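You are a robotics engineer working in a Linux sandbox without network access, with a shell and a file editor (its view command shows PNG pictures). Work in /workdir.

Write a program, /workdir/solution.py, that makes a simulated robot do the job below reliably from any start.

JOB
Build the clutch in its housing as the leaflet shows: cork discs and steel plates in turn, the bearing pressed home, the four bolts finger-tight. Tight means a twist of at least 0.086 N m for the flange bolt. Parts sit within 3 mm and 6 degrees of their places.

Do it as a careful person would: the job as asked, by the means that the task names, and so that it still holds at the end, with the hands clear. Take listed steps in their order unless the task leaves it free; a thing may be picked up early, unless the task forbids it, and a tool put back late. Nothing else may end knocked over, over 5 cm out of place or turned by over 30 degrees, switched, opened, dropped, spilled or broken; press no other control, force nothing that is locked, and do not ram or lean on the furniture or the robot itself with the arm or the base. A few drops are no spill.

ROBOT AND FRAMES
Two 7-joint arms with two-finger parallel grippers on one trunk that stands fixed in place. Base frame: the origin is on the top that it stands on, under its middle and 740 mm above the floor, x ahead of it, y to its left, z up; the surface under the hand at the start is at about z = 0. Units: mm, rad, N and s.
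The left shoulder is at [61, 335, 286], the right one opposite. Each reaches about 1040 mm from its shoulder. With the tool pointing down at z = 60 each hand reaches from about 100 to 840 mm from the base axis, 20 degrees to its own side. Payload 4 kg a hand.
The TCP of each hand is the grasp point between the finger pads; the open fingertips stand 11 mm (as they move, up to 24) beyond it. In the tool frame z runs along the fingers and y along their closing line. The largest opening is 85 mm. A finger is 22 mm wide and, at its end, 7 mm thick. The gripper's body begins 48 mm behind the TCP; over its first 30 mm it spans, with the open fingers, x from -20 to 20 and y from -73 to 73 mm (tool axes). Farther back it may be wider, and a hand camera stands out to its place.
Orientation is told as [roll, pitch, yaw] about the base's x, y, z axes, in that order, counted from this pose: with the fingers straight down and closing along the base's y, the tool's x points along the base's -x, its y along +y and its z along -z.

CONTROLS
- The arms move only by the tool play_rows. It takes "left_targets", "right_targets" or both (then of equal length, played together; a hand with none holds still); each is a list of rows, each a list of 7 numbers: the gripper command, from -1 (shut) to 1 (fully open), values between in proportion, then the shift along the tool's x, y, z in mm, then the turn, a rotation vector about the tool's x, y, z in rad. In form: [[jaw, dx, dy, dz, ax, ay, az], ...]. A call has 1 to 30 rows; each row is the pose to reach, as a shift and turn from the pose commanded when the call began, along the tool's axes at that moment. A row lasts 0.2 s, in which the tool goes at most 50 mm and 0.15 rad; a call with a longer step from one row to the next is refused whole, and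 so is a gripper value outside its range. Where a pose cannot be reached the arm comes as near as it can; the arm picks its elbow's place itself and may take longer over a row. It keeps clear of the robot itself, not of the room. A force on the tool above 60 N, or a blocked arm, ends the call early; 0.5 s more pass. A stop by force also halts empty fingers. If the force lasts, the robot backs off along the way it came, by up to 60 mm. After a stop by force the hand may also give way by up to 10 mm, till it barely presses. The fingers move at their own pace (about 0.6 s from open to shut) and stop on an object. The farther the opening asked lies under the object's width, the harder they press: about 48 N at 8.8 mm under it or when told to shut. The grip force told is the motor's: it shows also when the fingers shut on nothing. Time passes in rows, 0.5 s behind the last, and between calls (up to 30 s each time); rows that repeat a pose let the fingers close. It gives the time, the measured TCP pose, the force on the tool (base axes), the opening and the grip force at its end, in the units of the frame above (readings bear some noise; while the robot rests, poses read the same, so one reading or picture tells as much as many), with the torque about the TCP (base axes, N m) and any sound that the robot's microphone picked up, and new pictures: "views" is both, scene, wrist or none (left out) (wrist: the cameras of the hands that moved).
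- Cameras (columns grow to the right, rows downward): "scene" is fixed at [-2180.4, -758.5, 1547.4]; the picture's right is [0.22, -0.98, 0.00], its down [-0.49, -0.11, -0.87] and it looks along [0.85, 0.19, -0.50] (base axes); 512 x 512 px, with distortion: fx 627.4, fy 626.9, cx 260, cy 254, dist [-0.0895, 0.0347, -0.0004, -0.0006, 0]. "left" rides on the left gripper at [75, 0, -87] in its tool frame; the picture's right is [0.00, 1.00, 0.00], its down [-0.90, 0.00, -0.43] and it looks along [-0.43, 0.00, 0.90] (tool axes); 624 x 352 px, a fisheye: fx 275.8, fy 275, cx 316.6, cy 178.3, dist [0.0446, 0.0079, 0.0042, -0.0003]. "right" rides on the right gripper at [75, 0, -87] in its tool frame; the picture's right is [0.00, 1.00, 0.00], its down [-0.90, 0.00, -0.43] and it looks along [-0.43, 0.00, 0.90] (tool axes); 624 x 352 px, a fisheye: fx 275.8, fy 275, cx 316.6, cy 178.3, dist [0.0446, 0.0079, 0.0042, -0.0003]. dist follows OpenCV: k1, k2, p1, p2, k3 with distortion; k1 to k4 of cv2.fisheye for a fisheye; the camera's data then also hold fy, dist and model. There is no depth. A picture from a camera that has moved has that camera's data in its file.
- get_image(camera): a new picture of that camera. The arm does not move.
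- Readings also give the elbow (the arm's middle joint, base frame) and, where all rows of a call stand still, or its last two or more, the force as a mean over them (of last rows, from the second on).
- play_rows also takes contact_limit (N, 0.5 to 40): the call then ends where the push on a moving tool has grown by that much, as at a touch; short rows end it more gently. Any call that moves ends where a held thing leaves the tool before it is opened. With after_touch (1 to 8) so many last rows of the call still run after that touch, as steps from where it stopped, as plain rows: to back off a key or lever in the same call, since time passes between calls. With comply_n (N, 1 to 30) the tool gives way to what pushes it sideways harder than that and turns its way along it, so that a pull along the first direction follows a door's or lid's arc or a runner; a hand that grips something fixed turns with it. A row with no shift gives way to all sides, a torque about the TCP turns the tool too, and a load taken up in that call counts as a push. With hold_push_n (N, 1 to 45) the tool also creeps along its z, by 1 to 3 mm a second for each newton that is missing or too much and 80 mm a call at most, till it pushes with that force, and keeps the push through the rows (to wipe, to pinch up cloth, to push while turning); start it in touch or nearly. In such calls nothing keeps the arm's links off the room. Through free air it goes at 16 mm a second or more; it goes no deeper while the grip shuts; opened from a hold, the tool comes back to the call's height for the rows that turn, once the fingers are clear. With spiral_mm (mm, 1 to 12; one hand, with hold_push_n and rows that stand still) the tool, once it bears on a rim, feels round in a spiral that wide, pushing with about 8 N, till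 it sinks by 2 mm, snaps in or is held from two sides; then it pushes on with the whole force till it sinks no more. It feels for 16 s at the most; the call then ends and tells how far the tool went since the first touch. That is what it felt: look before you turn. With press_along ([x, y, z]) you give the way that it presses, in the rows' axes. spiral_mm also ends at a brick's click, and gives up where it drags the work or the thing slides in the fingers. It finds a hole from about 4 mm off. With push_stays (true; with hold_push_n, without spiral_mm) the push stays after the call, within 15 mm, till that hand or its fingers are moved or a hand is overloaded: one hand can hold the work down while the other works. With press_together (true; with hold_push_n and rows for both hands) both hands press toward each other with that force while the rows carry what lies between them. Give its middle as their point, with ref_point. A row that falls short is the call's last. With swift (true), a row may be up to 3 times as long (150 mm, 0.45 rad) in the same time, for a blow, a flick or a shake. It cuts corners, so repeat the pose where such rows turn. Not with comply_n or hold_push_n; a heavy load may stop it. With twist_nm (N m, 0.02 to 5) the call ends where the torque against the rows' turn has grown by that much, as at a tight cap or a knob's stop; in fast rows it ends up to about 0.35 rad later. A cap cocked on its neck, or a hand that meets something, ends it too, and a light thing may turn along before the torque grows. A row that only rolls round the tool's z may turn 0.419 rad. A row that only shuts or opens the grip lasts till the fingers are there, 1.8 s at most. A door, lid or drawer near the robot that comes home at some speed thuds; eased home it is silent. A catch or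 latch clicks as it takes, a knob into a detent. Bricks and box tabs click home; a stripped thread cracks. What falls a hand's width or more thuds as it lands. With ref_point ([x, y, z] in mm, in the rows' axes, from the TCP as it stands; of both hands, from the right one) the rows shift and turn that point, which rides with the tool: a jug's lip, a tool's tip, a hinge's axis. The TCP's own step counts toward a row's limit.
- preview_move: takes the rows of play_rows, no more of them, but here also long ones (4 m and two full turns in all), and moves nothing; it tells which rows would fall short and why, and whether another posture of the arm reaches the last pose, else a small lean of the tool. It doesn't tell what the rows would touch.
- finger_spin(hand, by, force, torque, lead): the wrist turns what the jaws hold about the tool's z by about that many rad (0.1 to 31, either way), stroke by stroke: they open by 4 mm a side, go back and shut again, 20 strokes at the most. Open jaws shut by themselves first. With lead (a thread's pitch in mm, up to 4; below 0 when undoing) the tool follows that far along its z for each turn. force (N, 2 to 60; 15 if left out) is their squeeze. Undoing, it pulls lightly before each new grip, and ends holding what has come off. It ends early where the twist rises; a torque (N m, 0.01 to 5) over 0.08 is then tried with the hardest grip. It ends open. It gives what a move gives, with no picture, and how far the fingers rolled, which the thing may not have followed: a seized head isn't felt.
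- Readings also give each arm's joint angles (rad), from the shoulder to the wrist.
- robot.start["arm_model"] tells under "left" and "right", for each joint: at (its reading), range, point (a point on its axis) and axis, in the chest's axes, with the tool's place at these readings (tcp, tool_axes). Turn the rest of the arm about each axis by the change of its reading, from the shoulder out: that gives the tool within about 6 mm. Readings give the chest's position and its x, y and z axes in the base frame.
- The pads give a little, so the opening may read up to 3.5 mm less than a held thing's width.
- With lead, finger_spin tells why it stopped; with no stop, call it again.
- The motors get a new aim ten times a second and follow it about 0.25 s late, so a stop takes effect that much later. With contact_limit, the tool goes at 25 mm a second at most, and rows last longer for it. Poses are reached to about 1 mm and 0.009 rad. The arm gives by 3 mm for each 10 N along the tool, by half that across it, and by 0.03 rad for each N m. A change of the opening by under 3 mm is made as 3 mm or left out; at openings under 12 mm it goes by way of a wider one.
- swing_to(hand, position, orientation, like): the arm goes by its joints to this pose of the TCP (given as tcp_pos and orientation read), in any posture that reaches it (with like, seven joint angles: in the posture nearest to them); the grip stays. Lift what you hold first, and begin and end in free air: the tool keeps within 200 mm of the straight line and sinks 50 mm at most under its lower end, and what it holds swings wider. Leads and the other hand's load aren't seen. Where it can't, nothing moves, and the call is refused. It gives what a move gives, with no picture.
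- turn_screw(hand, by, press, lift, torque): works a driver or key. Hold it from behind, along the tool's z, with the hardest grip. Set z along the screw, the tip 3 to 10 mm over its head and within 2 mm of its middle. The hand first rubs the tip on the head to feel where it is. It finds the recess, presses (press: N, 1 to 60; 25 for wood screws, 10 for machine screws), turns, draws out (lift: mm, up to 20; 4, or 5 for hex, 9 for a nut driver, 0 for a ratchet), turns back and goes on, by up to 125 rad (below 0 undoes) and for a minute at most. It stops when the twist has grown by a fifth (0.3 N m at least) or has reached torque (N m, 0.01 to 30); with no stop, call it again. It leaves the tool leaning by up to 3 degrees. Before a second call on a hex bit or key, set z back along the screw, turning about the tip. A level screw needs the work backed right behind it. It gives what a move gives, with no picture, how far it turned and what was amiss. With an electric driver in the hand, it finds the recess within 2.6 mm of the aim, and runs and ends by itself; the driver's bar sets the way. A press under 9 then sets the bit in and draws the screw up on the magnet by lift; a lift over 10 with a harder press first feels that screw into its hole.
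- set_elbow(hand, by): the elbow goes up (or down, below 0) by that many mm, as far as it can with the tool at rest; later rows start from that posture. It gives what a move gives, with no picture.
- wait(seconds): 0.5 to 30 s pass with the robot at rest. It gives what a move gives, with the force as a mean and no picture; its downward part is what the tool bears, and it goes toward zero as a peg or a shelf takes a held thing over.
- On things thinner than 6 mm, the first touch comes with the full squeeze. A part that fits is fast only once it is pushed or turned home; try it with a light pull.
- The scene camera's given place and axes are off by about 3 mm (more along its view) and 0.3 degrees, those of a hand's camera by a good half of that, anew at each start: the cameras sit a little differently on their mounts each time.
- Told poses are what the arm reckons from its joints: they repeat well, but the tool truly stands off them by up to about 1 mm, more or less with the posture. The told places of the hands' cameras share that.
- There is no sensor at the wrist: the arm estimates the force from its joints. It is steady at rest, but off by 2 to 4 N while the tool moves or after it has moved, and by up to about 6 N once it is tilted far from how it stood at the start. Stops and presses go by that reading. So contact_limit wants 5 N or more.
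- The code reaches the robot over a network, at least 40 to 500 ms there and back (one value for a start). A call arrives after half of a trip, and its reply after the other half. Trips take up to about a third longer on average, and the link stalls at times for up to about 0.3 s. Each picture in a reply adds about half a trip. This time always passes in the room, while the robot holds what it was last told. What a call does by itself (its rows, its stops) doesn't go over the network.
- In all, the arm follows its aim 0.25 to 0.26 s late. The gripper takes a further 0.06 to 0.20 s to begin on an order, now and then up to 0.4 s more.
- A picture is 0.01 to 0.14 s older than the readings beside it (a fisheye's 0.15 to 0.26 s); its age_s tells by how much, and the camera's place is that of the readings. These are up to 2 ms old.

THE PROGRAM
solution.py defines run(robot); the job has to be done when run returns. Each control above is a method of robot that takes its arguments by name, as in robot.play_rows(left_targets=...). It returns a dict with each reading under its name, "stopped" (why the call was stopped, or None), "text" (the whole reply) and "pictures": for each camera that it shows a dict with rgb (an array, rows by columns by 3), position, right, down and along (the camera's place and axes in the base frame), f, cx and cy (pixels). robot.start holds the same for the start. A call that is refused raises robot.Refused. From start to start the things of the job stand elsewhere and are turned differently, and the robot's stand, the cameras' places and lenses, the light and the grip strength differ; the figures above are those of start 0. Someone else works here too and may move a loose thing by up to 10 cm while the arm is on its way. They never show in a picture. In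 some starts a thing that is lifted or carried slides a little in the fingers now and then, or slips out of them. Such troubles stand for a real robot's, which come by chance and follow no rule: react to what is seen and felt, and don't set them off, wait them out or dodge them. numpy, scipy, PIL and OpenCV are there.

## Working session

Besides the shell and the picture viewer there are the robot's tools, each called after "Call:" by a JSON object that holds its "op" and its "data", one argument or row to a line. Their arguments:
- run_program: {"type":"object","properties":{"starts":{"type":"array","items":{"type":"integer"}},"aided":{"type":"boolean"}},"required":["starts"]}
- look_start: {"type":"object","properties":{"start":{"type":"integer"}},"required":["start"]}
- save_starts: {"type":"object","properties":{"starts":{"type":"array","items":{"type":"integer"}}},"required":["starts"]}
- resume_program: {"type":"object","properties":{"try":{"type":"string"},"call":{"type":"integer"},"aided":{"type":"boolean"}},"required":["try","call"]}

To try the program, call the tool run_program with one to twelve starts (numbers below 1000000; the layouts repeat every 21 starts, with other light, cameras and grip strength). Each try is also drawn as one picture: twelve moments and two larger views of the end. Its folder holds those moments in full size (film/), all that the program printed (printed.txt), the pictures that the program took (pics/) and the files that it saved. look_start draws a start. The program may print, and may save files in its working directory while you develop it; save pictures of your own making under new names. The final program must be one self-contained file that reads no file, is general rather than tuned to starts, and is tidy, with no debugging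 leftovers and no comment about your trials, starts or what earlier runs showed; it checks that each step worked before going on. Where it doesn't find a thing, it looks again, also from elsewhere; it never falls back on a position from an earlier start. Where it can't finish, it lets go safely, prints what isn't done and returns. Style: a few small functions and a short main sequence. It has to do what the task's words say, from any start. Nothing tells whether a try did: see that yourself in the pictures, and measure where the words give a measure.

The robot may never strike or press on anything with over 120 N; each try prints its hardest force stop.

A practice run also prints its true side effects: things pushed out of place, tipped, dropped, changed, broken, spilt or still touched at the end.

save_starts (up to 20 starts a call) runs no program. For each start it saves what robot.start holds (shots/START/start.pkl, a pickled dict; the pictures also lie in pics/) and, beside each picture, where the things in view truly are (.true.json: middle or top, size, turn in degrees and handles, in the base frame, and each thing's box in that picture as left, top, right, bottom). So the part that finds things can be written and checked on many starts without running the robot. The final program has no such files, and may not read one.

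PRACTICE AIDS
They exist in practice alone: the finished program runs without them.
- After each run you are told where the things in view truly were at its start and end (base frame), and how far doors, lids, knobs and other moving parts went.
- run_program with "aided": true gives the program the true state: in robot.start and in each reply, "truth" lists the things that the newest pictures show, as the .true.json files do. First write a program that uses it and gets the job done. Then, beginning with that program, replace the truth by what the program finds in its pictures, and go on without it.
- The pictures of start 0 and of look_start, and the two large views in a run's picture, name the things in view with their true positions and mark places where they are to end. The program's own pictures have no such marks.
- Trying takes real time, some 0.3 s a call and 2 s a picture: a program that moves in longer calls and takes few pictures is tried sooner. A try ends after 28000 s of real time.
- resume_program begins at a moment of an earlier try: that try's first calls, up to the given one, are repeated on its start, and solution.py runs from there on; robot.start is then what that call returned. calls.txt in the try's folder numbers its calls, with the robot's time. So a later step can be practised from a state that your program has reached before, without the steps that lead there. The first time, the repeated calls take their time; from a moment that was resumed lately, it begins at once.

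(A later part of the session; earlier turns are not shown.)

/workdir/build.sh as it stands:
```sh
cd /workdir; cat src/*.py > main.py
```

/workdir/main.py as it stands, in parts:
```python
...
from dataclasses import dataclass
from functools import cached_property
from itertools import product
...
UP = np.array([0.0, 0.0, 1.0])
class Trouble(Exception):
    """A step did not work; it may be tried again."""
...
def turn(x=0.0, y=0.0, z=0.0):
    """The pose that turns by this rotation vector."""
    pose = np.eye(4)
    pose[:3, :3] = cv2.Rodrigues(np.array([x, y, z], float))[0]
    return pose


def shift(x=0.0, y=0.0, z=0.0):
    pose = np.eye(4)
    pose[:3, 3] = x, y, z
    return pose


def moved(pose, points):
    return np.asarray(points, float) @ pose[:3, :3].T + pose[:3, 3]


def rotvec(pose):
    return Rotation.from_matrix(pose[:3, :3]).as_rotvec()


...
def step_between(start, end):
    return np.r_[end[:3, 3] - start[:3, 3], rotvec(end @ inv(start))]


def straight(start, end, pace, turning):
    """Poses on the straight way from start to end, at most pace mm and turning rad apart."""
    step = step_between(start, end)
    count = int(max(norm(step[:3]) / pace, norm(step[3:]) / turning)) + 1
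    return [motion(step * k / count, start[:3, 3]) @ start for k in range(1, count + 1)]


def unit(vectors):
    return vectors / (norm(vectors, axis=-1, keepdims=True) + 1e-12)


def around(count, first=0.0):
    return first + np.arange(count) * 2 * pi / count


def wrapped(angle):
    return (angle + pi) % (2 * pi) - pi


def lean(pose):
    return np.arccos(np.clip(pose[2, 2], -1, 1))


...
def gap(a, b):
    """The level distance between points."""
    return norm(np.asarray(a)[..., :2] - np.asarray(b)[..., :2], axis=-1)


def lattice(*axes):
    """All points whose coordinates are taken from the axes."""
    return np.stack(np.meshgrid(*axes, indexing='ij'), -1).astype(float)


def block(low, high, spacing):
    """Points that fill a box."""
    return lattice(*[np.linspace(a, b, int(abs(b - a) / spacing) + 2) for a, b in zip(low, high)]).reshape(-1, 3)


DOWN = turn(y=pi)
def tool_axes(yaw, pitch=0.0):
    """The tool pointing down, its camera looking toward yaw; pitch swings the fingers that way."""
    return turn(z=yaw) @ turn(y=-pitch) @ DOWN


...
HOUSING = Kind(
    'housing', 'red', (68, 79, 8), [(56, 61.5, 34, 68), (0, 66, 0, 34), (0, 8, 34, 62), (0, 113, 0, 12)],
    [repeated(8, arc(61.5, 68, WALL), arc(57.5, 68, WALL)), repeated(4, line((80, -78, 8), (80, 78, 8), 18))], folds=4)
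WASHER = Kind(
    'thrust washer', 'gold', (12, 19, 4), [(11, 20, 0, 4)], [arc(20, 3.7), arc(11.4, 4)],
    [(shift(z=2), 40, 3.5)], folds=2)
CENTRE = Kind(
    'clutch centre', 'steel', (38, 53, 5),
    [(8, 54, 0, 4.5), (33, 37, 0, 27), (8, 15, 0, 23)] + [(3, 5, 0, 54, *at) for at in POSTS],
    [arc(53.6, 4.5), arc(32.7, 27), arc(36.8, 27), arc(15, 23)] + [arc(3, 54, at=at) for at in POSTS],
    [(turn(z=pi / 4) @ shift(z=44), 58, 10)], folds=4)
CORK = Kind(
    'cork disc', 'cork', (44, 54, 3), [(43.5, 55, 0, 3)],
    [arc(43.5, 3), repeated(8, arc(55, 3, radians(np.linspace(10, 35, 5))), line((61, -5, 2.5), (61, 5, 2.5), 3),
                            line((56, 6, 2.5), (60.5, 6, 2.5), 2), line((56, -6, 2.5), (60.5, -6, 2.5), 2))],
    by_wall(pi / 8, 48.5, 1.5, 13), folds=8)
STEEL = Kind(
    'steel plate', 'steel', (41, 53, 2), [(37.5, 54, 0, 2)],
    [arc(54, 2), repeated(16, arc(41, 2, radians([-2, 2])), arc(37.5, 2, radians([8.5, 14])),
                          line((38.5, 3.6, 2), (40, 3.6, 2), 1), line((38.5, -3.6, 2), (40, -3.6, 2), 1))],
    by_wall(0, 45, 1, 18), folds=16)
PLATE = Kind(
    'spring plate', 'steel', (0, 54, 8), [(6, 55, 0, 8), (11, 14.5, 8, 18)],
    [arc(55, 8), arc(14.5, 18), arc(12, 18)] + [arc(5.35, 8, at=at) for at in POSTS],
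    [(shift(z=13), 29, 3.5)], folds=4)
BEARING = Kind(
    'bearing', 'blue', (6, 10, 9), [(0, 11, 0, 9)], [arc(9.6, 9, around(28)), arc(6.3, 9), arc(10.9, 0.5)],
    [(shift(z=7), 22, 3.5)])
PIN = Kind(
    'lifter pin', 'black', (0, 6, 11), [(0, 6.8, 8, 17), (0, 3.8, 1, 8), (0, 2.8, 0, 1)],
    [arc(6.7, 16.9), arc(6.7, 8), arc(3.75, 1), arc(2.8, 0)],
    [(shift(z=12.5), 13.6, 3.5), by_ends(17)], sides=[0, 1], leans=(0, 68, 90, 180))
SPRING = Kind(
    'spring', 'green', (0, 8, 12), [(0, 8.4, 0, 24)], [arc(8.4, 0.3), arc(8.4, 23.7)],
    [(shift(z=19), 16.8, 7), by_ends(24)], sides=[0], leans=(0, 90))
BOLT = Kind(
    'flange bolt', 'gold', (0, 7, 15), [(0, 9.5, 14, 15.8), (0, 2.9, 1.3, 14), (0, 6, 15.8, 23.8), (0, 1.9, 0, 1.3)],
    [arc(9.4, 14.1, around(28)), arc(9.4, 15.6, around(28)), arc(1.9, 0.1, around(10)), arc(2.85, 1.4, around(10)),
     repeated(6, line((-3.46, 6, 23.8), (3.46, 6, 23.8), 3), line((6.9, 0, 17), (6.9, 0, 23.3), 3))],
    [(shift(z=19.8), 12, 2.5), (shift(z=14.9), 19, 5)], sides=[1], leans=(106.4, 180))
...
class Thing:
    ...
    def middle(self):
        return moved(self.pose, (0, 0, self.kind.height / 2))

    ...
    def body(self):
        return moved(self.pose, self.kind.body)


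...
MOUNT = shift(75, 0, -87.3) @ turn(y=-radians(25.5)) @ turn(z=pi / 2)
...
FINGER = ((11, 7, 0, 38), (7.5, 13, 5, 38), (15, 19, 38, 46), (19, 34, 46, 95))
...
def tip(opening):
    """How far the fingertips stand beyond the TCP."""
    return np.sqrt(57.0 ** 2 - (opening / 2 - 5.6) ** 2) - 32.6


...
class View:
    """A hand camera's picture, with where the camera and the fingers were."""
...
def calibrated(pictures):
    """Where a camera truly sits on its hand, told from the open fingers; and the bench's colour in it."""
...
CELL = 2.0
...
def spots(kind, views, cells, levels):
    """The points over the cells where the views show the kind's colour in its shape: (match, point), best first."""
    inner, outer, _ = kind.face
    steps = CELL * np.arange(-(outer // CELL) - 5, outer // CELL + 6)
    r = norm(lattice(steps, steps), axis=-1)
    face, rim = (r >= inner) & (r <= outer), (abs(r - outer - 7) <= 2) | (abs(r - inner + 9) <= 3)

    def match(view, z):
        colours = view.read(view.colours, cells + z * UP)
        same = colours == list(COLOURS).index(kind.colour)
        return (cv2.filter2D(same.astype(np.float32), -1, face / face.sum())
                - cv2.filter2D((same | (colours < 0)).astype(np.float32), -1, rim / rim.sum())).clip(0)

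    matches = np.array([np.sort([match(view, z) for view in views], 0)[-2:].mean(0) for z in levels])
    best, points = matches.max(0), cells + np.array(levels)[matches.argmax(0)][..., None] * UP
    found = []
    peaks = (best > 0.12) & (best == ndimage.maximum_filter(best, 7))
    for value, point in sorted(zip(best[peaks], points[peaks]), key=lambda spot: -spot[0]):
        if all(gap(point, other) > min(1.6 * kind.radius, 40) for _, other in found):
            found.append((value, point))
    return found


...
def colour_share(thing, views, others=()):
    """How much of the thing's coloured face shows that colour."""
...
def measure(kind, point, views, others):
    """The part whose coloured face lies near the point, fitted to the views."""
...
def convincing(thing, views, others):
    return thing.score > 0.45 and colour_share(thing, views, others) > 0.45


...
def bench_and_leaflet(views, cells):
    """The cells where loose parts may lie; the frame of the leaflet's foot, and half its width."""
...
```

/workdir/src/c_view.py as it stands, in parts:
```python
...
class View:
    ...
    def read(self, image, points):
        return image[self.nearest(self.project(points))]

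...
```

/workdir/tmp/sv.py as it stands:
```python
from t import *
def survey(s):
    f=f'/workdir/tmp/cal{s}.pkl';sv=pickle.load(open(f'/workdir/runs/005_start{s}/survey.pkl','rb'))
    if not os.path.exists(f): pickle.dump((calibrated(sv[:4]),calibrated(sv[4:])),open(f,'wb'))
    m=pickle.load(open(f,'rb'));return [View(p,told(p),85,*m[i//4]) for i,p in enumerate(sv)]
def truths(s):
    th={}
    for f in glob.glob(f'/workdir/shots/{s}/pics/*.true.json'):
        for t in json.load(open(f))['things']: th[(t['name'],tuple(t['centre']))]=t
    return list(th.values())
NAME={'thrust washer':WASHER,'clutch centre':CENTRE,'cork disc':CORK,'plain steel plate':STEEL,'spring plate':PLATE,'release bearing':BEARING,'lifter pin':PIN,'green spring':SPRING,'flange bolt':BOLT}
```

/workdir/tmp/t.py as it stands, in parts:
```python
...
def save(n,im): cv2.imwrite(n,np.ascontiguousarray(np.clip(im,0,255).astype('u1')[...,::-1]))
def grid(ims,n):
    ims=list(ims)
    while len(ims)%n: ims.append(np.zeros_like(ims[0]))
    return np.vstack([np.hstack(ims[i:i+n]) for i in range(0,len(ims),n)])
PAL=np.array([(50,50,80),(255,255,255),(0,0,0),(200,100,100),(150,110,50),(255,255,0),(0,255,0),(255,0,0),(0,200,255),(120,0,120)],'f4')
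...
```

View /workdir/tmp/a.png

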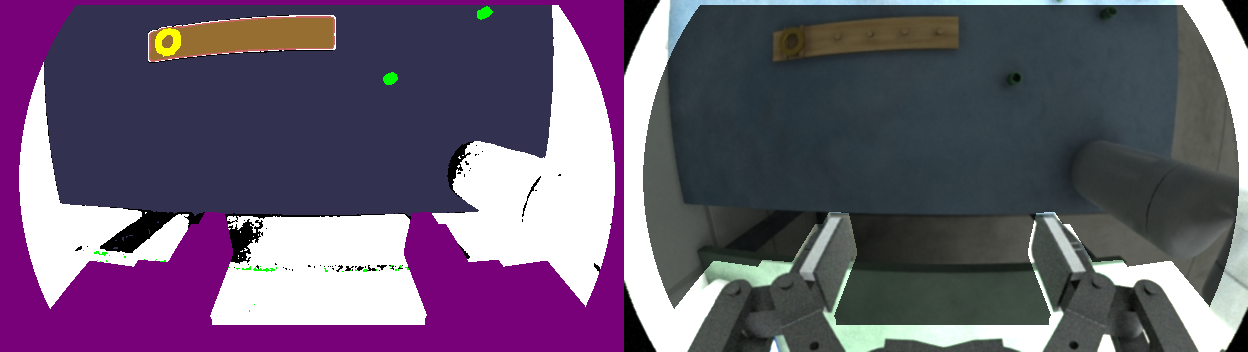

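```bash
cd /workdir/tmp; cat > b.py <<'E'
from sv import *
s=int(sys.argv[1]);vs=survey(s)
save('b.png',grid([np.hstack([v.rgb,PAL[v.colours]]) for v in vs[0:1]+vs[2:3]+vs[4:6]],1))
for t in truths(s): print(t['name'],t['centre'],t.get('yaw'),t.get('tilt'))
E
python b.py 1
```

```text
thrust washer [418.0, 425.0, 18.0] -90.0 0
clutch centre [435.0, -23.0, 27.0] -90.0 0
cork disc [246.0, 165.0, 14.0] -78.0 0
plain steel plate [244.0, -168.0, 13.0] -83.0 0
cork disc [246.0, 315.0, 14.0] -60.0 0
plain steel plate [243.0, -318.0, 13.0] -69.0 0
cork disc [396.0, 165.0, 14.0] -42.0 0
plain steel plate [394.0, -169.0, 13.0] -55.0 0
cork disc [396.0, 315.0, 14.0] -24.0 0
spring plate [137.0, -152.0, 9.0] 92.0 0
lifter pin [252.0, -182.0, 7.0] 44.0 67
green spring [212.0, 513.0, 12.0] 142.0 0
green spring [501.0, 287.0, 12.0] 88.0 0
green spring [585.0, 388.0, 12.0] -111.0 0
green spring [351.0, 496.0, 12.0] -172.0 0
release bearing [540.0, -216.0, 5.0] 41.0 0
```

View /workdir/tmp/b.png

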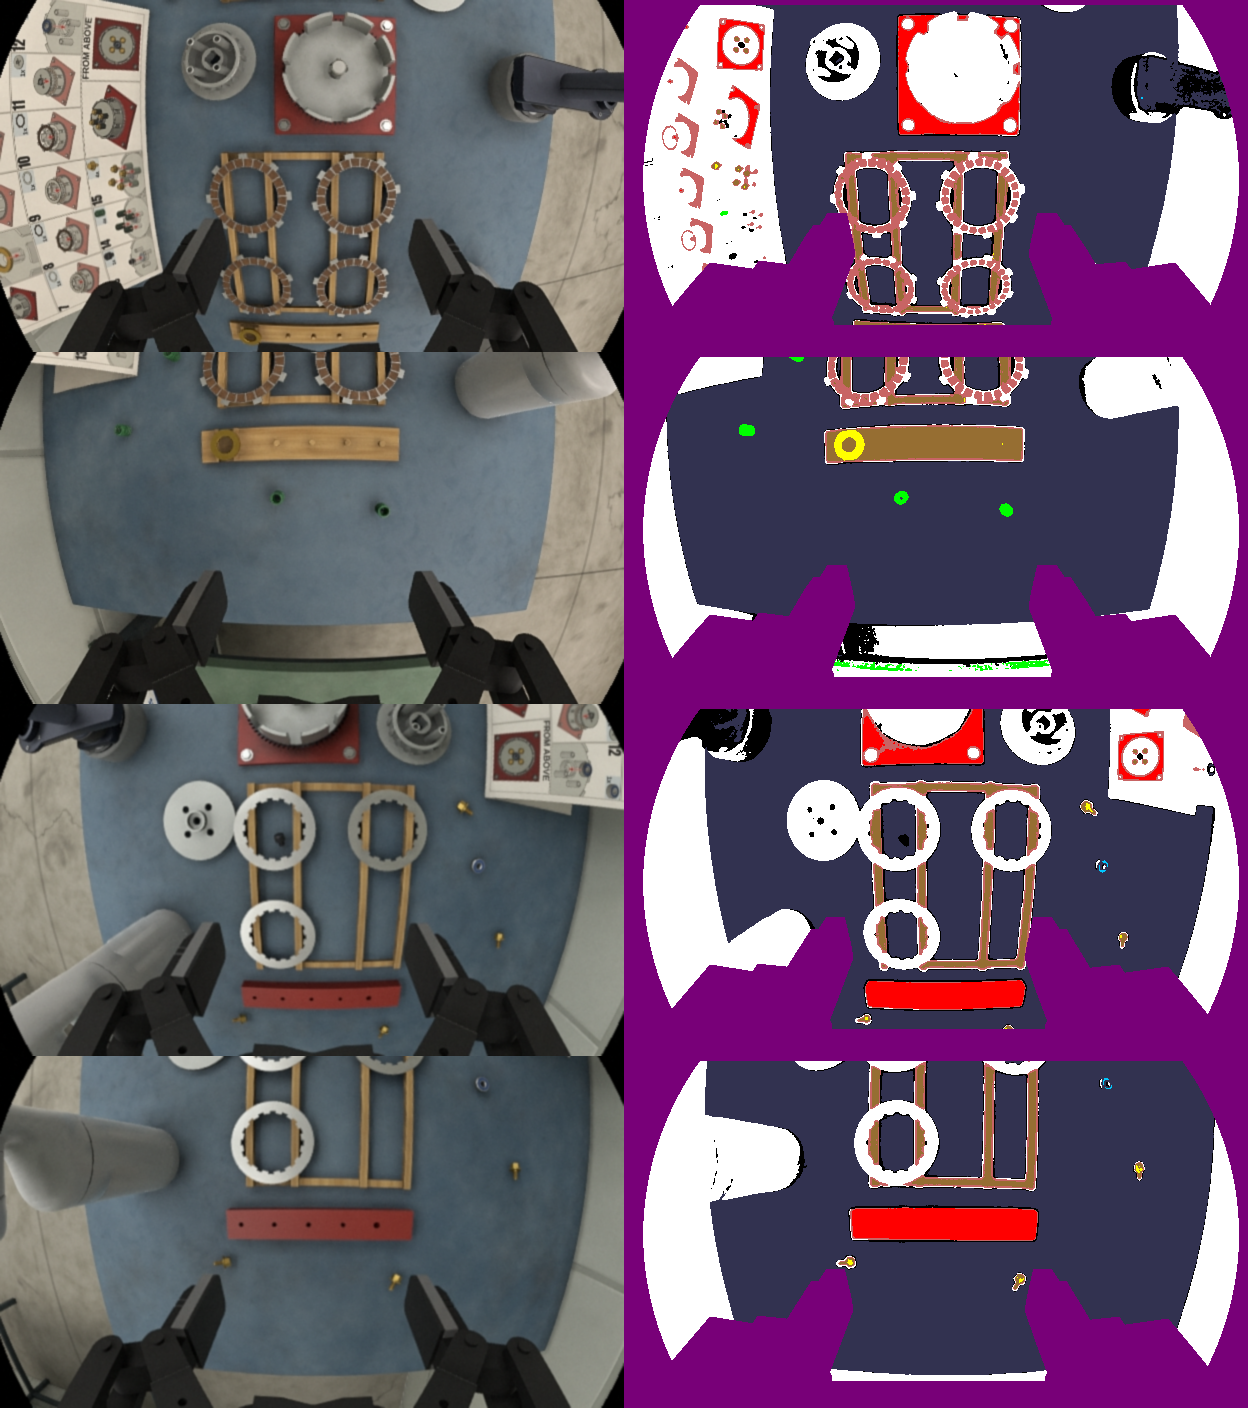

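```bash
cd /workdir; python - <<'E'
import pickle,numpy as np
for s in range(0,20,3):
    d=pickle.load(open(f'shots/{s}/start.pkl','rb'))
    m=d['arm_model']['left']
    print(s,d['chest position'],np.round(d['left_tcp_pos']),np.round(d['right_tcp_pos']),np.round(d['left_joint angles'],1),np.round(d['right_joint angles'],1))
print(list(d.keys()))
print(str(m)[:700])
E
cat src/a_geometry.py | head -0; python - <<'E'
import pickle
b=pickle.load(open('/workdir/tmp/bolts.pkl','rb'));print(type(b),len(b));print(str(b)[:500])
E
cat runs/013_start1/solution.py | head -40
```

```text
0 [-0.0, 0.0, 285.8] [447. 109. 290.] [ 375. -267.  353.] [ 0.1  0.4 -0.6  1.5  0.2  1.3  2.4] [ 2.1 -0.5  1.3  1.7  0.5  1.6  2.3]
3 [0.1, -0.0, 286.0] [396. 373. 347.] [376. -16. 306.] [ 1.8 -0.5  1.4  1.7  0.5  1.6  2.7] [ 0.8  0.3 -0.   1.4  0.   1.4  2.3]
6 [-0.1, -0.1, 285.6] [462. 285. 328.] [453. -76. 346.] [-0.7  0.5 -1.2  1.5  0.4  1.5  2.6] [ 0.4  0.4 -0.3  1.3  0.1  1.5  2.5]
9 [0.0, -0.1, 285.7] [457. -47. 374.] [ 406. -486.  360.] [ 0.8  0.6  0.1  0.8 -0.1  1.7  2.4] [ 0.1  0.2  0.7  1.5 -0.1  1.5 -2.6]
12 [0.1, 0.1, 286.0] [460. 356. 360.] [368. -80. 322.] [ 0.8  0.4  1.3  1.5 -0.3  1.6 -2.7] [ 0.5  0.2 -0.3  1.6  0.1  1.4  2.4]
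15 [-0.1, -0.1, 285.6] [444. 120. 265.] [ 384. -253.  368.] [ 0.1  0.4 -0.6  1.6  0.2  1.2  2.4] [ 2.1 -0.5  1.3  1.6  0.5  1.6  2.3]
18 [-0.2, 0.1, 285.8] [410. 210. 330.] [ 437. -142.  353.] [-0.2  0.2 -0.7  1.6  0.1  1.4  2.7] [ 0.1  0.3 -0.6  1.4  0.2  1.5  2.5]
['stopped', 'text', 'clock', 'left_tcp_pos', 'left_orientation', 'left_force', 'left_moment', 'left_grip_width', 'left_grip_force', 'left_joint angles', 'left_elbow', 'right_tcp_pos', 'right_orientation', 'right_force', 'right_moment', 'right_grip_width', 'right_grip_force', 'right_joint angles', 'right_elbow', 'chest position', 'chest axes', 'pictures', 'arm_model']
{'at': [-0.22288, 0.19949, -0.67003, 1.61007, 0.12374, 1.37462, 2.67751], 'range': [[-3.05433, 3.05433], [-2.19911, 2.19911], [-3.05433, 3.05433], [0.03491, 2.53073], [-3.05433, 3.05433], [-2.04204, 2.04204], [-3.05433, 3.05433]], 'point': [[60.0, 330.0, -128.3], [58.8, 335.2, 0.0], [98.1, 350.7, 206.2], [136.1, 354.2, 413.2], [316.4, 257.3, 373.7], [409.4, 210.8, 353.1], [409.4, 210.3, 185.7]], 'axis': [[0.0, 0.0, -1.0], [-0.2211, 0.9753, 0.0], [0.1933, 0.0438, 0.9802], [0.4204, 0.899, -0.1231], [0.8783, -0.4372, -0.1937], [0.4453, 0.8954, -0.002], [0.0002, -0.0024, -1.0]], 'slides': [False, False, False, False, False, False, False], 'tcp': [409.4, 209.9, 43.6], 'tool_axes': [[-1.0, -0.0026
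<class 'tuple'> 2
(array([[ 2.69136902e-01, -5.52448410e-01, -7.88901820e-01,
         5.20281656e+02],
       [-1.33031200e-01, -8.32598440e-01,  5.37663963e-01,
        -1.40967991e+02],
       [-9.53870027e-01, -3.97566573e-02, -2.97575840e-01,
         1.29885925e+01],
       [ 0.00000000e+00,  0.00000000e+00,  0.00000000e+00,
         1.00000000e+00]]), array([[-1.83684165e-01, -8.44580759e-01,  5.02934855e-01,
         4.08878505e+02],
       [-2.46025999e-01,  5.34856187e-01,  8.08331656e-01,
        -5.23
import sys;sys.path.insert(0,'/workdir')
from exp import *
def run(robot):
    s=Lab(robot);l,r,H=s.l,s.r,s.H
    P=H.pose@shift(*POSTS[0]);l.grip(24)
    go(l,P@shift(z=95.5+tip(12)+15)@tool_axes(pi));l.settle(P@shift(z=95.5+tip(12))@tool_axes(pi),4)
    for tq in (.1,.12,.15,.2,.25,.3,.4,.6):
        l.reply=robot.finger_spin(hand='left',by=2,lead=1.0,torque=tq)
        short(l,f'spin {tq}');truth(robot,['bolt'],H.pose[:2,3])
```

```bash
cd /workdir; cat > src/e_arm.py <<'E'


# ---------------------------------------------------------------- the arms

SHOULDER = np.array([60.0, 330.0, 285.8])
UPPER_ARM, FOREARM, WRIST = 420.8, 314.3, 309.5
JOINT_LIMITS = np.array([2.95, 2.1, 2.95, 2.47, 2.95, 1.97, 2.85])
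OPEN = 85.0


def balls(points, radius):
    return np.c_[points, np.full(len(points), radius)]


@cache
def hand_balls(opening):
    """Balls (x, y, z, radius) in the tool's frame that fill the fingers, the gripper and its camera."""
    end, knuckles = tip(opening), 62 + opening / 8
    fingers = [balls(block((-half, side * opening / 2, end - start), (half, side * (opening / 2 + thick), end - stop),
                           4.5 if stop < 40 else 12), 0.5 if stop < 40 else 3)
               for (half, thick, start, stop), side in product(FINGER, (-1, 1))]
    return np.vstack([*fingers, balls(block((-20, -knuckles, -95), (20, knuckles, -55), 18), 4),
                      balls(block((-45, -25, -125), (95, 25, -80), 18), 9),
                      balls(block((0, 0, -WRIST), (0, 0, -120), 30)[::4], 48)])


class Arm:
    """One arm with its gripper and camera."""

    def __init__(self, robot, side):
        self.robot, self.side, self.reply = robot, side, robot.start
        self.sign = 1 if side == 'left' else -1
        self.mirror = np.diag([1.0, self.sign, 1.0, 1.0])
        self.rest = shift(60, self.sign * 660, 330) @ tool_axes(-self.sign * pi / 2)
        self.asked = OPEN
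        self.optics = None   # the camera's true mount, and the bench's colour in it
        self.load = None     # the thing in the fingers, in the tool's frame
        self.heard = ''

    def reading(self, name):
        return np.array(self.reply[f'{self.side}_{name}'], float)

    @property
    def pose(self):
        roll, pitch, yaw = self.reading('orientation')
        return shift(*self.reading('tcp_pos')) @ turn(z=yaw) @ turn(y=pitch) @ turn(x=roll) @ DOWN

    @property
    def joints(self):
        return self.reading('joint angles')

    @property
    def opening(self):
        return float(self.reading('grip_width'))

    def links(self, joints):
        """The frames of the elbow, the wrist and the tool at these joint angles."""
        elbow = shift(*SHOULDER) @ turn(z=-joints[0]) @ turn(y=joints[1]) @ turn(z=joints[2]) @ shift(z=UPPER_ARM)
        wrist = elbow @ turn(y=joints[3]) @ shift(z=FOREARM)
        tool = wrist @ turn(z=joints[4]) @ turn(y=joints[5]) @ turn(z=joints[6] - pi) @ shift(z=WRIST)
        return self.mirror @ np.array([elbow, wrist, tool]) @ self.mirror

    def posture(self, tool, like=None):
        """Joint angles for a tool pose, the elbow up, or near to given angles; None if out of reach."""
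        tool = self.mirror @ tool @ self.mirror
        wrist = tool[:3, 3] - WRIST * tool[:3, 2] - SHOULDER
        bend = np.arccos(np.clip((wrist @ wrist - UPPER_ARM ** 2 - FOREARM ** 2) / (2 * UPPER_ARM * FOREARM), -1, 1))
        rise = np.arccos(unit(wrist)[2]) - np.arctan2(FOREARM * sin(bend), UPPER_ARM + FOREARM * cos(bend))
        bearing = np.arctan2(wrist[1], wrist[0])
        hand = turn(y=-rise - bend) @ turn(z=-bearing) @ tool @ turn(z=pi)
        angles = np.array([-bearing, rise, 0, bend, np.arctan2(hand[1, 2], hand[0, 2]),
                           np.arccos(min(hand[2, 2], 1)), np.arctan2(hand[2, 1], -hand[2, 0])])
        flipped = np.r_[angles[:4], wrapped(angles[4] + pi), -angles[5], wrapped(angles[6] + pi)]
        options = [q for q in (angles, flipped) if (abs(q) < JOINT_LIMITS).all() and min(bend, angles[5]) > 0.3
                   and (like is None or abs(q - like).max() < 1.2)]
        return min(options, key=lambda q: abs(q[4]), default=None)

    def shape(self, tool, joints=None):
        """Balls that fill the hand at this pose, what it holds, and the forearm at these joint angles."""
        parts = [hand_balls(round(self.opening))]
        if self.load:
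            parts.append(balls(self.load.body[::3], 1.5))
        shape = np.vstack(parts)
        shape[:, :3] = moved(tool, shape[:, :3])
        return shape if joints is None else np.vstack([shape, self.forearm(joints)])

    def forearm(self, joints):
        return balls(np.linspace(*self.links(joints)[:2, :3, 3], 7), 55)

    def raised(self, tool, height):
        """The tool pose, lifted until no part of the hand or its load is under that height."""
        return shift(z=max(0, height - (self.shape(tool) @ (0, 0, 1, -1)).min())) @ tool

    def call(self, control, **arguments):
        """Runs a control; tells whether nothing stopped it."""
        self.reply = control(**arguments)
        self.heard += ''.join(row for row in self.reply['text'].splitlines() if 'heard' in row)
        return not self.reply['stopped']

    def play(self, poses, **options):
        """Plays tool poses that are given in the tool's own frame."""
        jaw = float(np.clip(2 * self.asked / OPEN - 1, -1, 1))
        rows = [[jaw, *pose[:3, 3].tolist(), *rotvec(pose).tolist()] for pose in poses]
        return self.call(self.robot.play_rows, **{f'{self.side}_targets': rows}, **options)

    def move(self, target, pace=45.0, **options):
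        """Goes straight to the target by pace mm a row; tells whether nothing stopped it."""
        start = self.pose
        step = step_between(start, target)
        if norm(step[:3]) < 0.2 and norm(step[3:]) < 0.004:
            return True
        poses = straight(start, target, max(pace, norm(step[:3]) / 28), 0.13)
        return self.play([inv(start) @ pose for pose in poses + poses[-1:]], **options)

    def reach(self, target, pace=45.0, within=2.5):
        """Goes straight to the target, and corrects until the readings say that it is there."""
        for _ in range(4):
            if not self.move(target, pace):
                raise Trouble(f"the {self.side} arm was stopped: {self.reply['stopped']}")
            miss = step_between(self.pose, target)
            miss = max(norm(miss[:3]), 50 * norm(miss[3:]))
            if miss < within:
                return
        if miss > 2.5:
            raise Trouble(f'the {self.side} arm fell short')

    def swing(self, joints, target=None, splits=3):
        """Goes by the joints, in halves where the whole way bends too far."""
        target = self.links(joints)[2] if target is None else target
        angles = Rotation.from_matrix((target @ DOWN)[:3, :3]).as_euler('xyz')
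        try:
            if not self.call(self.robot.swing_to, hand=self.side, position=target[:3, 3].tolist(),
                             orientation=angles.tolist(), like=joints.tolist()):
                raise Trouble(f"the {self.side} arm was stopped: {self.reply['stopped']}")
        except self.robot.Refused as refusal:
            if not splits:
                raise Trouble(f'the {self.side} arm found no way: {refusal}')
            self.swing((self.joints + joints) / 2, None, splits - 1)
            self.swing(joints, target, splits - 1)

    def grip(self, opening):
        opening = min(opening, OPEN)
        if opening != self.asked:
            self.asked = opening
            self.play([np.eye(4)] * 2)

    def picture(self):
        return self.robot.get_image(camera=self.side)['pictures'][self.side]

    def look(self):
        return View(self.picture(), self.pose, self.opening, *self.optics)
E
cat > src/f_bench.py <<'E'


# ---------------------------------------------------------------- the bench

CELLS = lattice(np.arange(-120, 820, CELL), np.arange(-1020, 860, CELL), [0])[:, :, 0]
# The lines along which the cameras sweep the bench, as (x, z): at first, and where that did not do.
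SWEEPS = ([(300, 370)], [(210, 300), (430, 310)])
# How a close look is taken, by preference: the tool's pitch and the camera's distance.
LOOKS = ((-0.25, 165), (-0.25, 215), (0.15, 190), (-0.75, 170), (0.5, 200))


class Bench:
    """What is known of the bench, and how the arms move and look about over it."""

    def __init__(self, robot):
        self.arms = [Arm(robot, 'left'), Arm(robot, 'right')]
        self.leaflet, self.leaflet_half = shift(500), 1000
        self.housing, self.built, self.loose = None, [], {}
        self.views, self.leads, self.top = [], {}, None
        self.chance = np.random.default_rng(0)

    @property
    def things(self):
        """The housing, what is built into it, and the large loose parts whose places are known."""
        return [thing for thing in (self.housing, *self.built, *self.loose.values()) if thing]

    def room(self, points, arm):
        """How far the points are from the bench, the wall, the leaflet and the robot's columns."""
        x, y, z = points.T
        behind, aside, _ = moved(inv(self.leaflet), points).T
        leaflet = np.max([0.485 * z - 0.875 * behind, abs(aside) - self.leaflet_half, z - 295], 0) - 8
        own = np.maximum(np.hypot(x - SHOULDER[0], y - arm.sign * SHOULDER[1]) - 54, z - 340)
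        other = np.hypot(x - SHOULDER[0], y + arm.sign * SHOULDER[1]) - 58
        return np.min([z + 0.6, 780 - x, leaflet, np.hypot(x, y) - 58, own, other], 0)

    def is_clear(self, shape, arm, things):
        points, radii = shape[:, :3], shape[:, 3]
        low = shape[points[:, 2] - radii < 115]
        return (self.room(points, arm) > radii).all() and all(
            (thing.distance(low[:, :3]) > low[:, 3]).all() for thing in things)

    def can_be(self, arm, tool, like=None):
        """Whether the arm reaches this pose, clear of everything."""
        joints = arm.posture(tool, like)
        return joints is not None and self.is_clear(arm.shape(tool, joints), arm, self.things)

    def can_swing(self, arm, stops):
        shapes = (arm.shape(arm.links(joints)[2], joints)
                  for start, end in zip([arm.joints, *stops], stops) for joints in np.linspace(start, end, 14)[1:])
        return all((shape @ (0, 0, 1, -1)).min() > 112 and self.is_clear(shape, arm, []) for shape in shapes)

    def travel(self, arm, target, within=2.5):
        """Takes the tool up, across and down to the target, the other arm being out of the way."""
        for other in self.arms:
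            if other is not arm and gap(other.pose[:3, 3], other.rest[:3, 3]) > 20:
                self.cross(other, other.rest)
        self.cross(arm, target)
        arm.reach(target, within=within)

    def cross(self, arm, target):
        """Takes the tool over the target: straight if that is near and clear, else by the joints."""
        goal = arm.posture(target)
        for height in (60, 130, 210, 310) if goal is not None else ():
            start, above = arm.raised(arm.pose, height), arm.raised(target, height)
            joints = arm.posture(above, goal)
            if joints is None:
                continue
            if abs(joints - arm.joints).max() < 0.9 and all(
                    self.can_be(arm, pose, goal) for pose in straight(start, above, 20, 0.2)):
                arm.reach(start)
                return arm.reach(above)
            if height > 100:
                arm.move(start)
                ahead = arm.posture(shift(380, arm.sign * 330, 330) @ tool_axes(pi))
                for stops in ([joints], [ahead, joints]):
                    if self.can_swing(arm, stops):
                        for stop in stops:
                            arm.swing(stop, above if stop is joints else None)
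                        return
        raise Trouble(f'the {arm.side} arm has no clear way')

    def effort(self, arm, joints):
        """A cost of getting the arm to these joint angles, with a little chance so that tries differ."""
        resting = gap(arm.pose[:3, 3], arm.rest[:3, 3]) < 20
        return 0.2 * abs(joints - arm.joints).max() + 0.5 * resting + 0.1 * self.chance.random()

    def survey(self, sweep):
        """Looks over the whole bench with both cameras."""
        self.views, self.leads = [], {}
        for arm in self.arms:
            arm.grip(OPEN)
            axes, shots = tool_axes(arm.sign * pi / 2, -0.2), []
            for (x, z), y in product(sweep, np.linspace(-70, 680, 6) if arm.sign > 0 else np.linspace(-30, -780, 6)):
                tool = shift(*(x, y, z) - (axes @ MOUNT)[:3, 3]) @ axes
                if self.can_be(arm, tool):
                    self.travel(arm, tool)
                    shots.append((arm.picture(), arm.pose))
            arm.optics = arm.optics or calibrated([picture for picture, _ in shots])
            self.views += [View(picture, tool, OPEN, *arm.optics) for picture, tool in shots]
        if self.top is None:
            self.top, self.leaflet, self.leaflet_half = bench_and_leaflet(self.views, CELLS)
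            self.top &= self.room(CELLS.reshape(-1, 3) + 30 * UP, self.arms[0]).reshape(self.top.shape) > 0

    def look_at(self, point):
        """Two close views of the point, from side by side."""
        options = []
        for (rank, (pitch, distance)), arm, yaw in product(enumerate(LOOKS), self.arms, around(16)):
            axes = tool_axes(yaw, pitch)
            tool = shift(*point - moved(axes @ MOUNT, distance * UP)) @ axes
            joints = arm.posture(tool)
            if joints is not None:
                options.append((0.5 * rank + self.effort(arm, joints), arm, tool, joints))
        for _, arm, tool, joints in sorted(options, key=lambda option: option[0]):
            pair = sorted((tool @ shift(y=side) for side in (-55, 55)), key=lambda pose: gap(pose[:3, 3], arm.pose[:3, 3]))
            sights = np.linspace(point + 10 * UP, [(pose @ MOUNT)[:3, 3] for pose in pair], 9).reshape(-1, 3)
            if self.room(sights, arm).min() > 0 and all(
                    self.can_be(arm, pose, joints) and arm.raised(pose, 40)[2, 3] == pose[2, 3] for pose in pair):
                views = []
                for pose in pair:
                    self.travel(arm, pose)
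                    arm.grip(OPEN)
                    views.append(arm.look())
                return views
        raise Trouble('no camera gets near enough')

    def on_top(self, point):
        row, column = np.clip(np.rint((point - CELLS[0, 0])[:2] / CELL), 0, np.array(self.top.shape) - 1).astype(int)
        return self.top[row, column]

    def likely_places(self, kind):
        """Where the last survey shows something like this kind of part."""
        if kind not in self.leads:
            points = [point for _, point in spots(kind, self.views, CELLS, [kind.face[2] + 4, kind.face[2] + 12])]
            self.leads[kind] = [point for point in points if self.on_top(point) and all(
                thing.kind is kind or gap(point, thing.middle) > min(thing.kind.radius, 70) for thing in self.things)][:6]
        return self.leads[kind]

    def recognise(self, kind, point, views, reach=130):
        """The loose part of this kind that the views show near the point, or None."""
        others = [thing for thing in self.things if thing is not self.loose.get(kind)]
        steps = np.arange(-reach - kind.radius, reach + kind.radius, CELL)
        cells = lattice(point[0] + steps, point[1] + steps, [0])[:, :, 0]
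        found = spots(kind, views, cells, kind.face[2] + np.arange(-4, 21 if kind is not HOUSING else 0, 4))
        for _, spot in sorted(found[:4], key=lambda found: gap(found[1], point) / 200 - found[0]):
            if gap(spot, point) < reach and self.on_top(spot) and all(gap(spot, thing.middle) > 45 for thing in others):
                thing = measure(kind, spot, views, others)
                if convincing(thing, views, others):
                    return thing
        return None

    def find(self, kind):
        """A loose part of this kind, measured from near by; and the views that show it."""
        for sweep in (*SWEEPS, None):
            leads = self.likely_places(kind)
            while leads:
                point = leads.pop(0)
                views = self.look_at(point)
                thing = self.recognise(kind, point, views)
                if thing and gap(thing.middle, point) > 35:
                    views = self.look_at(thing.middle)
                    thing = self.recognise(kind, thing.middle, views)
                if thing:
                    return thing, views
            if sweep:
                self.survey(sweep)
        raise Trouble(f'the {kind.name} was not found')
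E
sed -i 's/from functools import cached_property/from functools import cache, cached_property/' src/a_geometry.py
sed -i "s/'clutch centre', 'steel', (38, 53, 5)/'clutch centre', 'steel', (0, 54, 5)/" src/b_parts.py
sed -i "s/peaks = (best > 0.12)/peaks = (best > 0.08)/" src/d_find.py
sh build.sh
cat > harness.py <<'E'
"""Development harness: logs what main.py does (not part of the final program)."""
import sys,pickle,time,traceback
sys.path.insert(0,'/workdir')
import numpy as np
np.set_printoptions(precision=2,suppress=True,linewidth=200)
import main as M
LOG=open('log.txt','a',buffering=1)
S={'n':0,'robot':None,'clock':0,'truth':None}
def log(*a): print(f"[{S['clock']:.0f}]",*a,file=LOG)
def desc(t):
    if t is None: return 'None'
    T=t.pose;return f'{t.kind.name} {t.middle.round(1)} lean {np.degrees(M.lean(T)):.1f} yaw {np.degrees(np.arctan2(T[1,0],T[0,0])):.1f} s{t.score:.2f}'
def install(robot):
    S['robot']=robot
    call=M.Arm.call
    def call2(self,control,**a):
        r=call(self,control,**a);S['clock']=self.reply['clock']
        odd=[l[:200] for l in self.reply['text'].split('\n') if 'heard' in l or 'out of reach' in l or 'short' in l or 'spiral' in l or 'first touch' in l]
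        if self.reply['stopped'] or odd: log('   !',self.side,self.reply['stopped'],odd,'p',self.reading('tcp_pos'),'F',self.reading('force'),'w',self.opening)
        return r
    M.Arm.call=call2
    def picture(self):
        r=self.robot.get_image(camera=self.side);p=r['pictures'][self.side];S['n']+=1;p['n']=S['n'];S['truth']=r.get('truth');S['clock']=r['clock']
        q={k:v for k,v in p.items() if k!='rgb'}
        import cv2
        q['png']=cv2.imencode('.png',np.asarray(p['rgb']))[1]
        pickle.dump(dict(pic=q,tool=self.pose,opening=self.opening,optics=self.optics,side=self.side,truth=r.get('truth'),joints=self.joints),open(f"v{S['n']:03d}.pkl",'wb'))
        return p
    M.Arm.picture=picture
def true_near(t):
    best=None
    for x in S['truth'] or []:
        if t.kind.name.split()[-1] in x['name'] and (t.kind.name!='spring' or 'plate' not in x['name']) and (t.kind.name[:5]!='steel' or 'steel' in x['name']) and (t.kind.name!='spring plate' or 'spring' in x['name']):
            d=np.linalg.norm(np.array(x['centre'])-t.middle)
            if best is None or d<best[0]: best=d,x
    return f"TRUE {best[1]['centre']} yaw {best[1].get('yaw')} tilt {best[1].get('tilt')}" if best else ''
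E
cat > solution.py <<'E'
import sys;sys.path.insert(0,'/workdir')
from harness import *
from main import *
def run(robot):
    install(robot);b=Bench(robot);b.survey(SWEEPS[0]);log('leaflet',b.leaflet[:2,3],b.leaflet_half)
    out=[]
    for kind,n in [(HOUSING,1),(PLATE,1),(CENTRE,1),(WASHER,1),(CORK,4),(STEEL,3),(BEARING,1),(PIN,1),(SPRING,4),(BOLT,4)]:
        got=0
        for p in list(b.likely_places(kind))[:n+2]:
            try:
                v=b.look_at(p);t0=time.process_time();t=b.recognise(kind,p,v,40)
                log(kind.name,p,[x.picture['n'] for x in v],desc(t),round(colour_share(t,v,b.things),2) if t else '',true_near(t) if t else '',round(time.process_time()-t0,1))
                out.append((kind.name,p,[x.picture['n'] for x in v],t and t.pose))
            except Trouble as e: log('TROUBLE',kind.name,p,e);continue
            if t:
                got+=1
                if kind is HOUSING: b.housing=t
                if kind in (PLATE,CENTRE): b.loose[kind]=t
            if got==n: break
        if got<n: log('MISSING',kind.name,n-got)
    pickle.dump(out,open('looks.pkl','wb'))
E
cat > tmp/fake.py <<'E'
# kinematic stand-in for the robot, to catch plain errors offline
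from sv import *
class Fake:
    class Refused(Exception): pass
    def __init__(s,start):
        s.start=pickle.load(open(f'/workdir/shots/{start}/start.pkl','rb'));s.st=dict(s.start);s.arm={k:Arm(s,k) for k in('left','right')};s.n=0
    def set(s,side,T,q):
        s.st=dict(s.st);s.st[side+'_tcp_pos']=T[:3,3];s.st[side+'_orientation']=Rotation.from_matrix((T@DOWN)[:3,:3]).as_euler('xyz');s.st[side+'_joint angles']=q;s.st['stopped']=None;s.st['text']='';s.arm[side].reply=s.st;s.n+=1;return s.st
    def play_rows(s,left_targets=None,right_targets=None,**k):
        side='left' if left_targets else 'right';rows=left_targets or right_targets;a=s.arm[side];r=rows[-1];assert len(rows)<=30
        T=a.pose@shift(*r[1:4])@turn(*r[4:]);q=a.posture(T,a.joints)
        if q is None: q=a.joints
        s.st=dict(s.st);s.st[side+'_grip_width']=(r[0]+1)*42.5;s.st['clock']+=.2*len(rows)+.7;return s.set(side,T,q)
    def swing_to(s,hand,position,orientation,like):
        T=shift(*position);T[:3,:3]=Rotation.from_euler('xyz',orientation).as_matrix();s.st['clock']+=3;return s.set(hand,T@DOWN,np.array(like))
if __name__=='__main__':
  for st in range(0,11):
    r=Fake(st);b=Bench(r);vs=survey(st);Arm.picture=lambda a:vs[0].picture
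    for a in b.arms: a.optics=(MOUNT,vs[0].bench)
    b.top,b.leaflet,b.leaflet_half=bench_and_leaflet(vs,CELLS);l=b.leaflet;b.leaflet=shift(500);h=b.leaflet_half;b.leaflet_half=1000
    b.survey(SWEEPS[0]);print(st,len(b.views),r.n,r.st['clock'],end=' ');b.leaflet,b.leaflet_half=l,h;b.survey(SWEEPS[1]);print(len(b.views));b.views=vs
    t0=time.time();c0=r.st['clock'];n=0
    for k in (HOUSING,PLATE,CORK,STEEL,PIN,SPRING,BOLT):
        for p in b.likely_places(k)[:4]:
            try: v=b.look_at(p);n+=1
            except Trouble as e: print(k.name,p,e)
    print(n,(r.st['clock']-c0)/n,(time.time()-t0)/n)
E
cd tmp; timeout 500 python fake.py
```

```text
0 12 14 28.999999999999996 22
spring plate [ 46. 334.  12.] no camera gets near enough
lifter pin [108. 340.  15.] no camera gets near enough
spring [ -8. 204.  16.] the right arm has no clear way
23 7.339130434782603 0.6727805344954781
1 12 14 28.999999999999996 22
spring plate [ 48. 334.  12.] no camera gets near enough
25 6.647999999999992 0.5802513408660889
2 12 14 28.999999999999996 22
spring plate [ 46. 328.  12.] no camera gets near enough
25 6.367999999999992 0.5284144306182861
3 12 14 28.999999999999996 22
spring plate [ 46. 334.  12.] no camera gets near enough
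spring [120. 456.  16.] the left arm has no clear way
24 6.708333333333325 0.5201734205087026
4 12 14 28.999999999999996 22
spring plate [ 48. 334.  12.] no camera gets near enough
spring plate [  52. -330.   12.] no camera gets near enough
lifter pin [ 292. -422.   15.] the left arm has no clear way
lifter pin [108. 314.  15.] no camera gets near enough
22 6.545454545454543 0.6012253002686934
5 12 14 28.999999999999996 22
spring plate [ 50. 336.  12.] no camera gets near enough
spring plate [  48. -326.   12.] no camera gets near enough
lifter pin [108. 316.  15.] no camera gets near enough
lifter pin [112. 338.  15.] no camera gets near enough
22 6.381818181818181 0.7426886775276877
6 12 14 28.999999999999996 22
spring plate [ 48. 336.  12.] no camera gets near enough
spring plate [  46. -326.   12.] no camera gets near enough
lifter pin [106. 316.  15.] no camera gets near enough
22 6.431818181818179 0.6322934410788796
7 12 14 28.999999999999996 22
spring plate [ 48. 330.  12.] no camera gets near enough
lifter pin [108. 338.  15.] no camera gets near enough
lifter pin [106. 314.  15.] no camera gets near enough
22 6.186363636363629 0.6721279621124268
8 12 14 28.999999999999996 22
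spring plate [ 48. 334.  12.] no camera gets near enough
lifter pin [110. 334.  15.] no camera gets near enough
24 6.762499999999998 0.5157177348931631
9 12 14 28.999999999999996 22
spring plate [ 46. 332.  12.] no camera gets near enough
25 6.091999999999996 0.5622927379608155
10 12 14 28.999999999999996 22
spring plate [ 44. 332.  12.] no camera gets near enough
lifter pin [108. 344.  15.] no camera gets near enough
23 6.130434782608694 0.6967495317044465
```

```bash
cd /workdir/tmp; cat > c.py <<'E'
from fake import *
def why(b,arm,target):
    goal=arm.posture(target);print(' from',arm.side,arm.pose[:3,3],arm.joints,'to',target[:3,3],goal)
    for h in (130,210,310):
        j=arm.posture(arm.raised(target,h),goal);print('  ',h,j)
        if j is None: continue
        ahead=arm.posture(shift(380,arm.sign*330,330)@tool_axes(pi))
        for stops in ([j],[ahead,j]):
            sh=[arm.shape(arm.links(q)[2],q) for s,e in zip([arm.joints,*stops],stops) for q in np.linspace(s,e,14)[1:]]
            print('     low',np.array([(s@(0,0,1,-1)).min() for s in sh]).min().round(),'room',np.array([(b.room(s[:,:3],arm)-s[:,3]).min() for s in sh]).round())
cr=Bench.cross
def cross(b,arm,t):
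    try: cr(b,arm,t)
    except Trouble: why(b,arm,t);raise
Bench.cross=cross
for st in (0,3,4):
    r=Fake(st);b=Bench(r);vs=survey(st);Arm.picture=lambda a:vs[0].picture
    for a in b.arms: a.optics=(MOUNT,vs[0].bench)
    b.top,b.leaflet,b.leaflet_half=bench_and_leaflet(vs,CELLS);b.survey(SWEEPS[0]);b.survey(SWEEPS[1]);b.views=vs
    for k in (HOUSING,PLATE,CORK,STEEL,PIN,SPRING,BOLT):
        for p in b.likely_places(k)[:4]:
            try: v=b.look_at(p)
            except Trouble as e: print(k.name,p,e)
E
python c.py
```

```text
spring plate [ 46. 334.  12.] no camera gets near enough
lifter pin [108. 340.  15.] no camera gets near enough
 from right [251.32 285.51 223.73] [ 1.37  0.76  0.    1.02  0.22  1.22 -1.04] to [-54.41 259.    63.16] [ 2.08  1.21  0.    0.84  0.64  1.53 -2.25]
   130 [ 2.08  1.1   0.    0.8   0.64  1.64 -2.16]
     low 130.0 room [  -5.  -37.  -65.  -78.  -76.  -94. -107.  -91.  -72.  -52.  -32.  -12.    9.]
     low 130.0 room [  46.   76.  104.  129.  152.  142.  137.  138.  144.  156.  171.  190.  212.  187.  168.  156.  153.  161.  127.   87.   41.   -7.  -68. -108.  -51.    9.]
   210 [ 2.08  1.04  0.    0.69  0.66  1.79 -2.05]
     low 190.0 room [  -4.  -36.  -64.  -76.  -74.  -93. -110.  -95.  -76.  -56.  -37.  -17.    3.]
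     low 210.0 room [  46.   76.  104.  129.  152.  142.  137.  138.  144.  156.  171.  190.  212.  190.  174.  164.  164.  161.  126.   86.   40.   -9.  -63. -102.  -56.    3.]
   310 None
spring [ -8. 204.  16.] the right arm has no clear way
spring plate [ 46. 334.  12.] no camera gets near enough
 from left [447.   295.09  82.73] [-0.11  0.54  0.    2.02 -0.42  0.65  2.02] to [166.41 401.    63.16] [-0.22  0.73  0.    2.27 -2.95 -0.89  0.04]
   130 None
   210 None
   310 None
spring [120. 456.  16.] the left arm has no clear way
spring plate [ 48. 334.  12.] no camera gets near enough
spring plate [  52. -330.   12.] no camera gets near enough
 from left [ 452.39 -113.39   72.73] [ 0.72  0.9   0.    1.25 -0.29  1.02  1.8 ] to [ 347.   -402.91   73.73] [ 1.16  1.28  0.    0.39 -0.1   1.24  0.43]
   130 None
   210 None
   310 None
lifter pin [ 292. -422.   15.] the left arm has no clear way
lifter pin [108. 314.  15.] no camera gets near enough
```

```bash
cd /workdir; python - <<'E'
p='src/f_bench.py';s=open(p).read()
a=s.index("    def can_swing(");b=s.index("    def survey(")
s=s[:a]+'''    def can_swing(self, arm, start, end):
        shapes = (arm.shape(arm.links(joints)[2], joints) for joints in np.linspace(start, end, 14)[1:-1])
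        return all(lowest(shape) > 112 and self.is_clear(shape, arm, []) for shape in shapes)

    def over(self, arm, tool):
        """The pose over this one from which the arm swings clear to its middle posture, or None."""
        goal = arm.posture(tool)
        for height in (130, 210, 310) if goal is not None else ():
            above = arm.raised(tool, height)
            joints = arm.posture(above, goal)
            if joints is not None and self.can_swing(arm, arm.middle, joints):
                return above, joints
        return None

    def travel(self, arm, target, within=2.5):
        """Takes the tool up, across and down to the target, the other arm being out of the way."""
        for other in self.arms:
            if other is not arm and not other.resting:
                self.cross(other, other.rest)
        self.cross(arm, target)
        arm.reach(target, within=within)

    def cross(self, arm, target):
        """Takes the tool over the target: straight if that is near and clear, else by the joints."""
        for height in (60, 130):
            start, end = arm.raised(arm.pose, height), arm.raised(target, height)
            if all(self.can_be(arm, pose, arm.joints) for pose in straight(start, end, 20, 0.2)):
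                arm.reach(start)
                return arm.reach(end)
        leaving, arriving = self.over(arm, arm.pose), self.over(arm, target)
        if not arriving:
            raise Trouble(f'the {arm.side} arm has no clear way')
        arm.move(leaving[0] if leaving else arm.raised(arm.pose, 210))
        if not self.can_swing(arm, arm.joints, arriving[1]):
            arm.swing(arm.middle)
        arm.swing(arriving[1], arriving[0])

    def effort(self, arm, joints):
        """A cost of getting the arm to these joint angles, with a little chance so that tries differ."""
        return strain(joints) + 0.2 * abs(joints - arm.joints).max() + 0.3 * arm.resting + 0.1 * self.chance.random()

'''+s[b:]
s=s.replace("""            if self.room(sights, arm).min() > 0 and all(
                    self.can_be(arm, pose, joints) and arm.raised(pose, 40)[2, 3] == pose[2, 3] for pose in pair):""","""            if self.room(sights, arm).min() > 0 and all(self.can_be(arm, pose, joints) and lowest(arm.shape(pose)) > 40
                                                        and self.over(arm, pose) for pose in pair):""")
open(p,'w').write(s)
p='src/e_arm.py';s=open(p).read()
s=s.replace('''@cache
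def hand_balls''','''def lowest(shape):
    return (shape[:, 2] - shape[:, 3]).min()


def strain(joints):
    """A cost that grows toward the joints' stops and as the arm stretches."""
    return 0.5 * ((joints / JOINT_LIMITS) ** 6).sum() + max(0, 1 - joints[3])


@cache
def hand_balls''')
s=s.replace("(self.shape(tool) @ (0, 0, 1, -1)).min())","lowest(self.shape(tool)))")
s=s.replace("""        self.asked = OPEN
""","""        self.middle = self.posture(shift(380, self.sign * 330, 330) @ tool_axes(pi))
        self.asked = OPEN
""",1)
s=s.replace('''    def links(self''','''    @property
    def resting(self):
        return gap(self.pose[:3, 3], self.rest[:3, 3]) < 20

    def links(self''')
open(p,'w').write(s)
E
sh build.sh; cd tmp; sed -i 's/b.top,b.leaflet,b.leaflet_half=bench_and_leaflet(vs,CELLS);l=/b.top,b.leaflet,b.leaflet_half=bench_and_leaflet(vs,CELLS);b.top\&=b.room(CELLS.reshape(-1,3)+30*UP,b.arms[0]).reshape(b.top.shape)>0;l=/' fake.py; timeout 500 python fake.py
```

```text
0 12 14 28.999999999999996 22
spring [ -8. 204.  16.] no camera gets near enough
25 7.291999999999997 0.7485033702850342
1 12 14 28.999999999999996 22
26 6.476923076923066 0.7616044374612662
2 12 14 28.999999999999996 22
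26 6.480769230769222 0.6863252933208759
3 12 14 28.999999999999996 22
26 7.3884615384615335 0.6375752137257502
4 12 14 28.999999999999996 22
26 7.400000000000005 0.7154719829559326
5 12 14 28.999999999999996 22
26 6.2307692307692255 0.7538987398147583
6 12 14 28.999999999999996 22
25 7.023999999999997 0.739517650604248
7 12 14 28.999999999999996 22
25 6.599999999999997 0.762175064086914
8 12 14 28.999999999999996 22
26 6.934615384615382 0.7449150543946487
9 12 14 28.999999999999996 22
26 7.003846153846151 0.7310301523942214
10 12 14 28.999999999999996 22
25 6.063999999999996 0.7089099311828613
```

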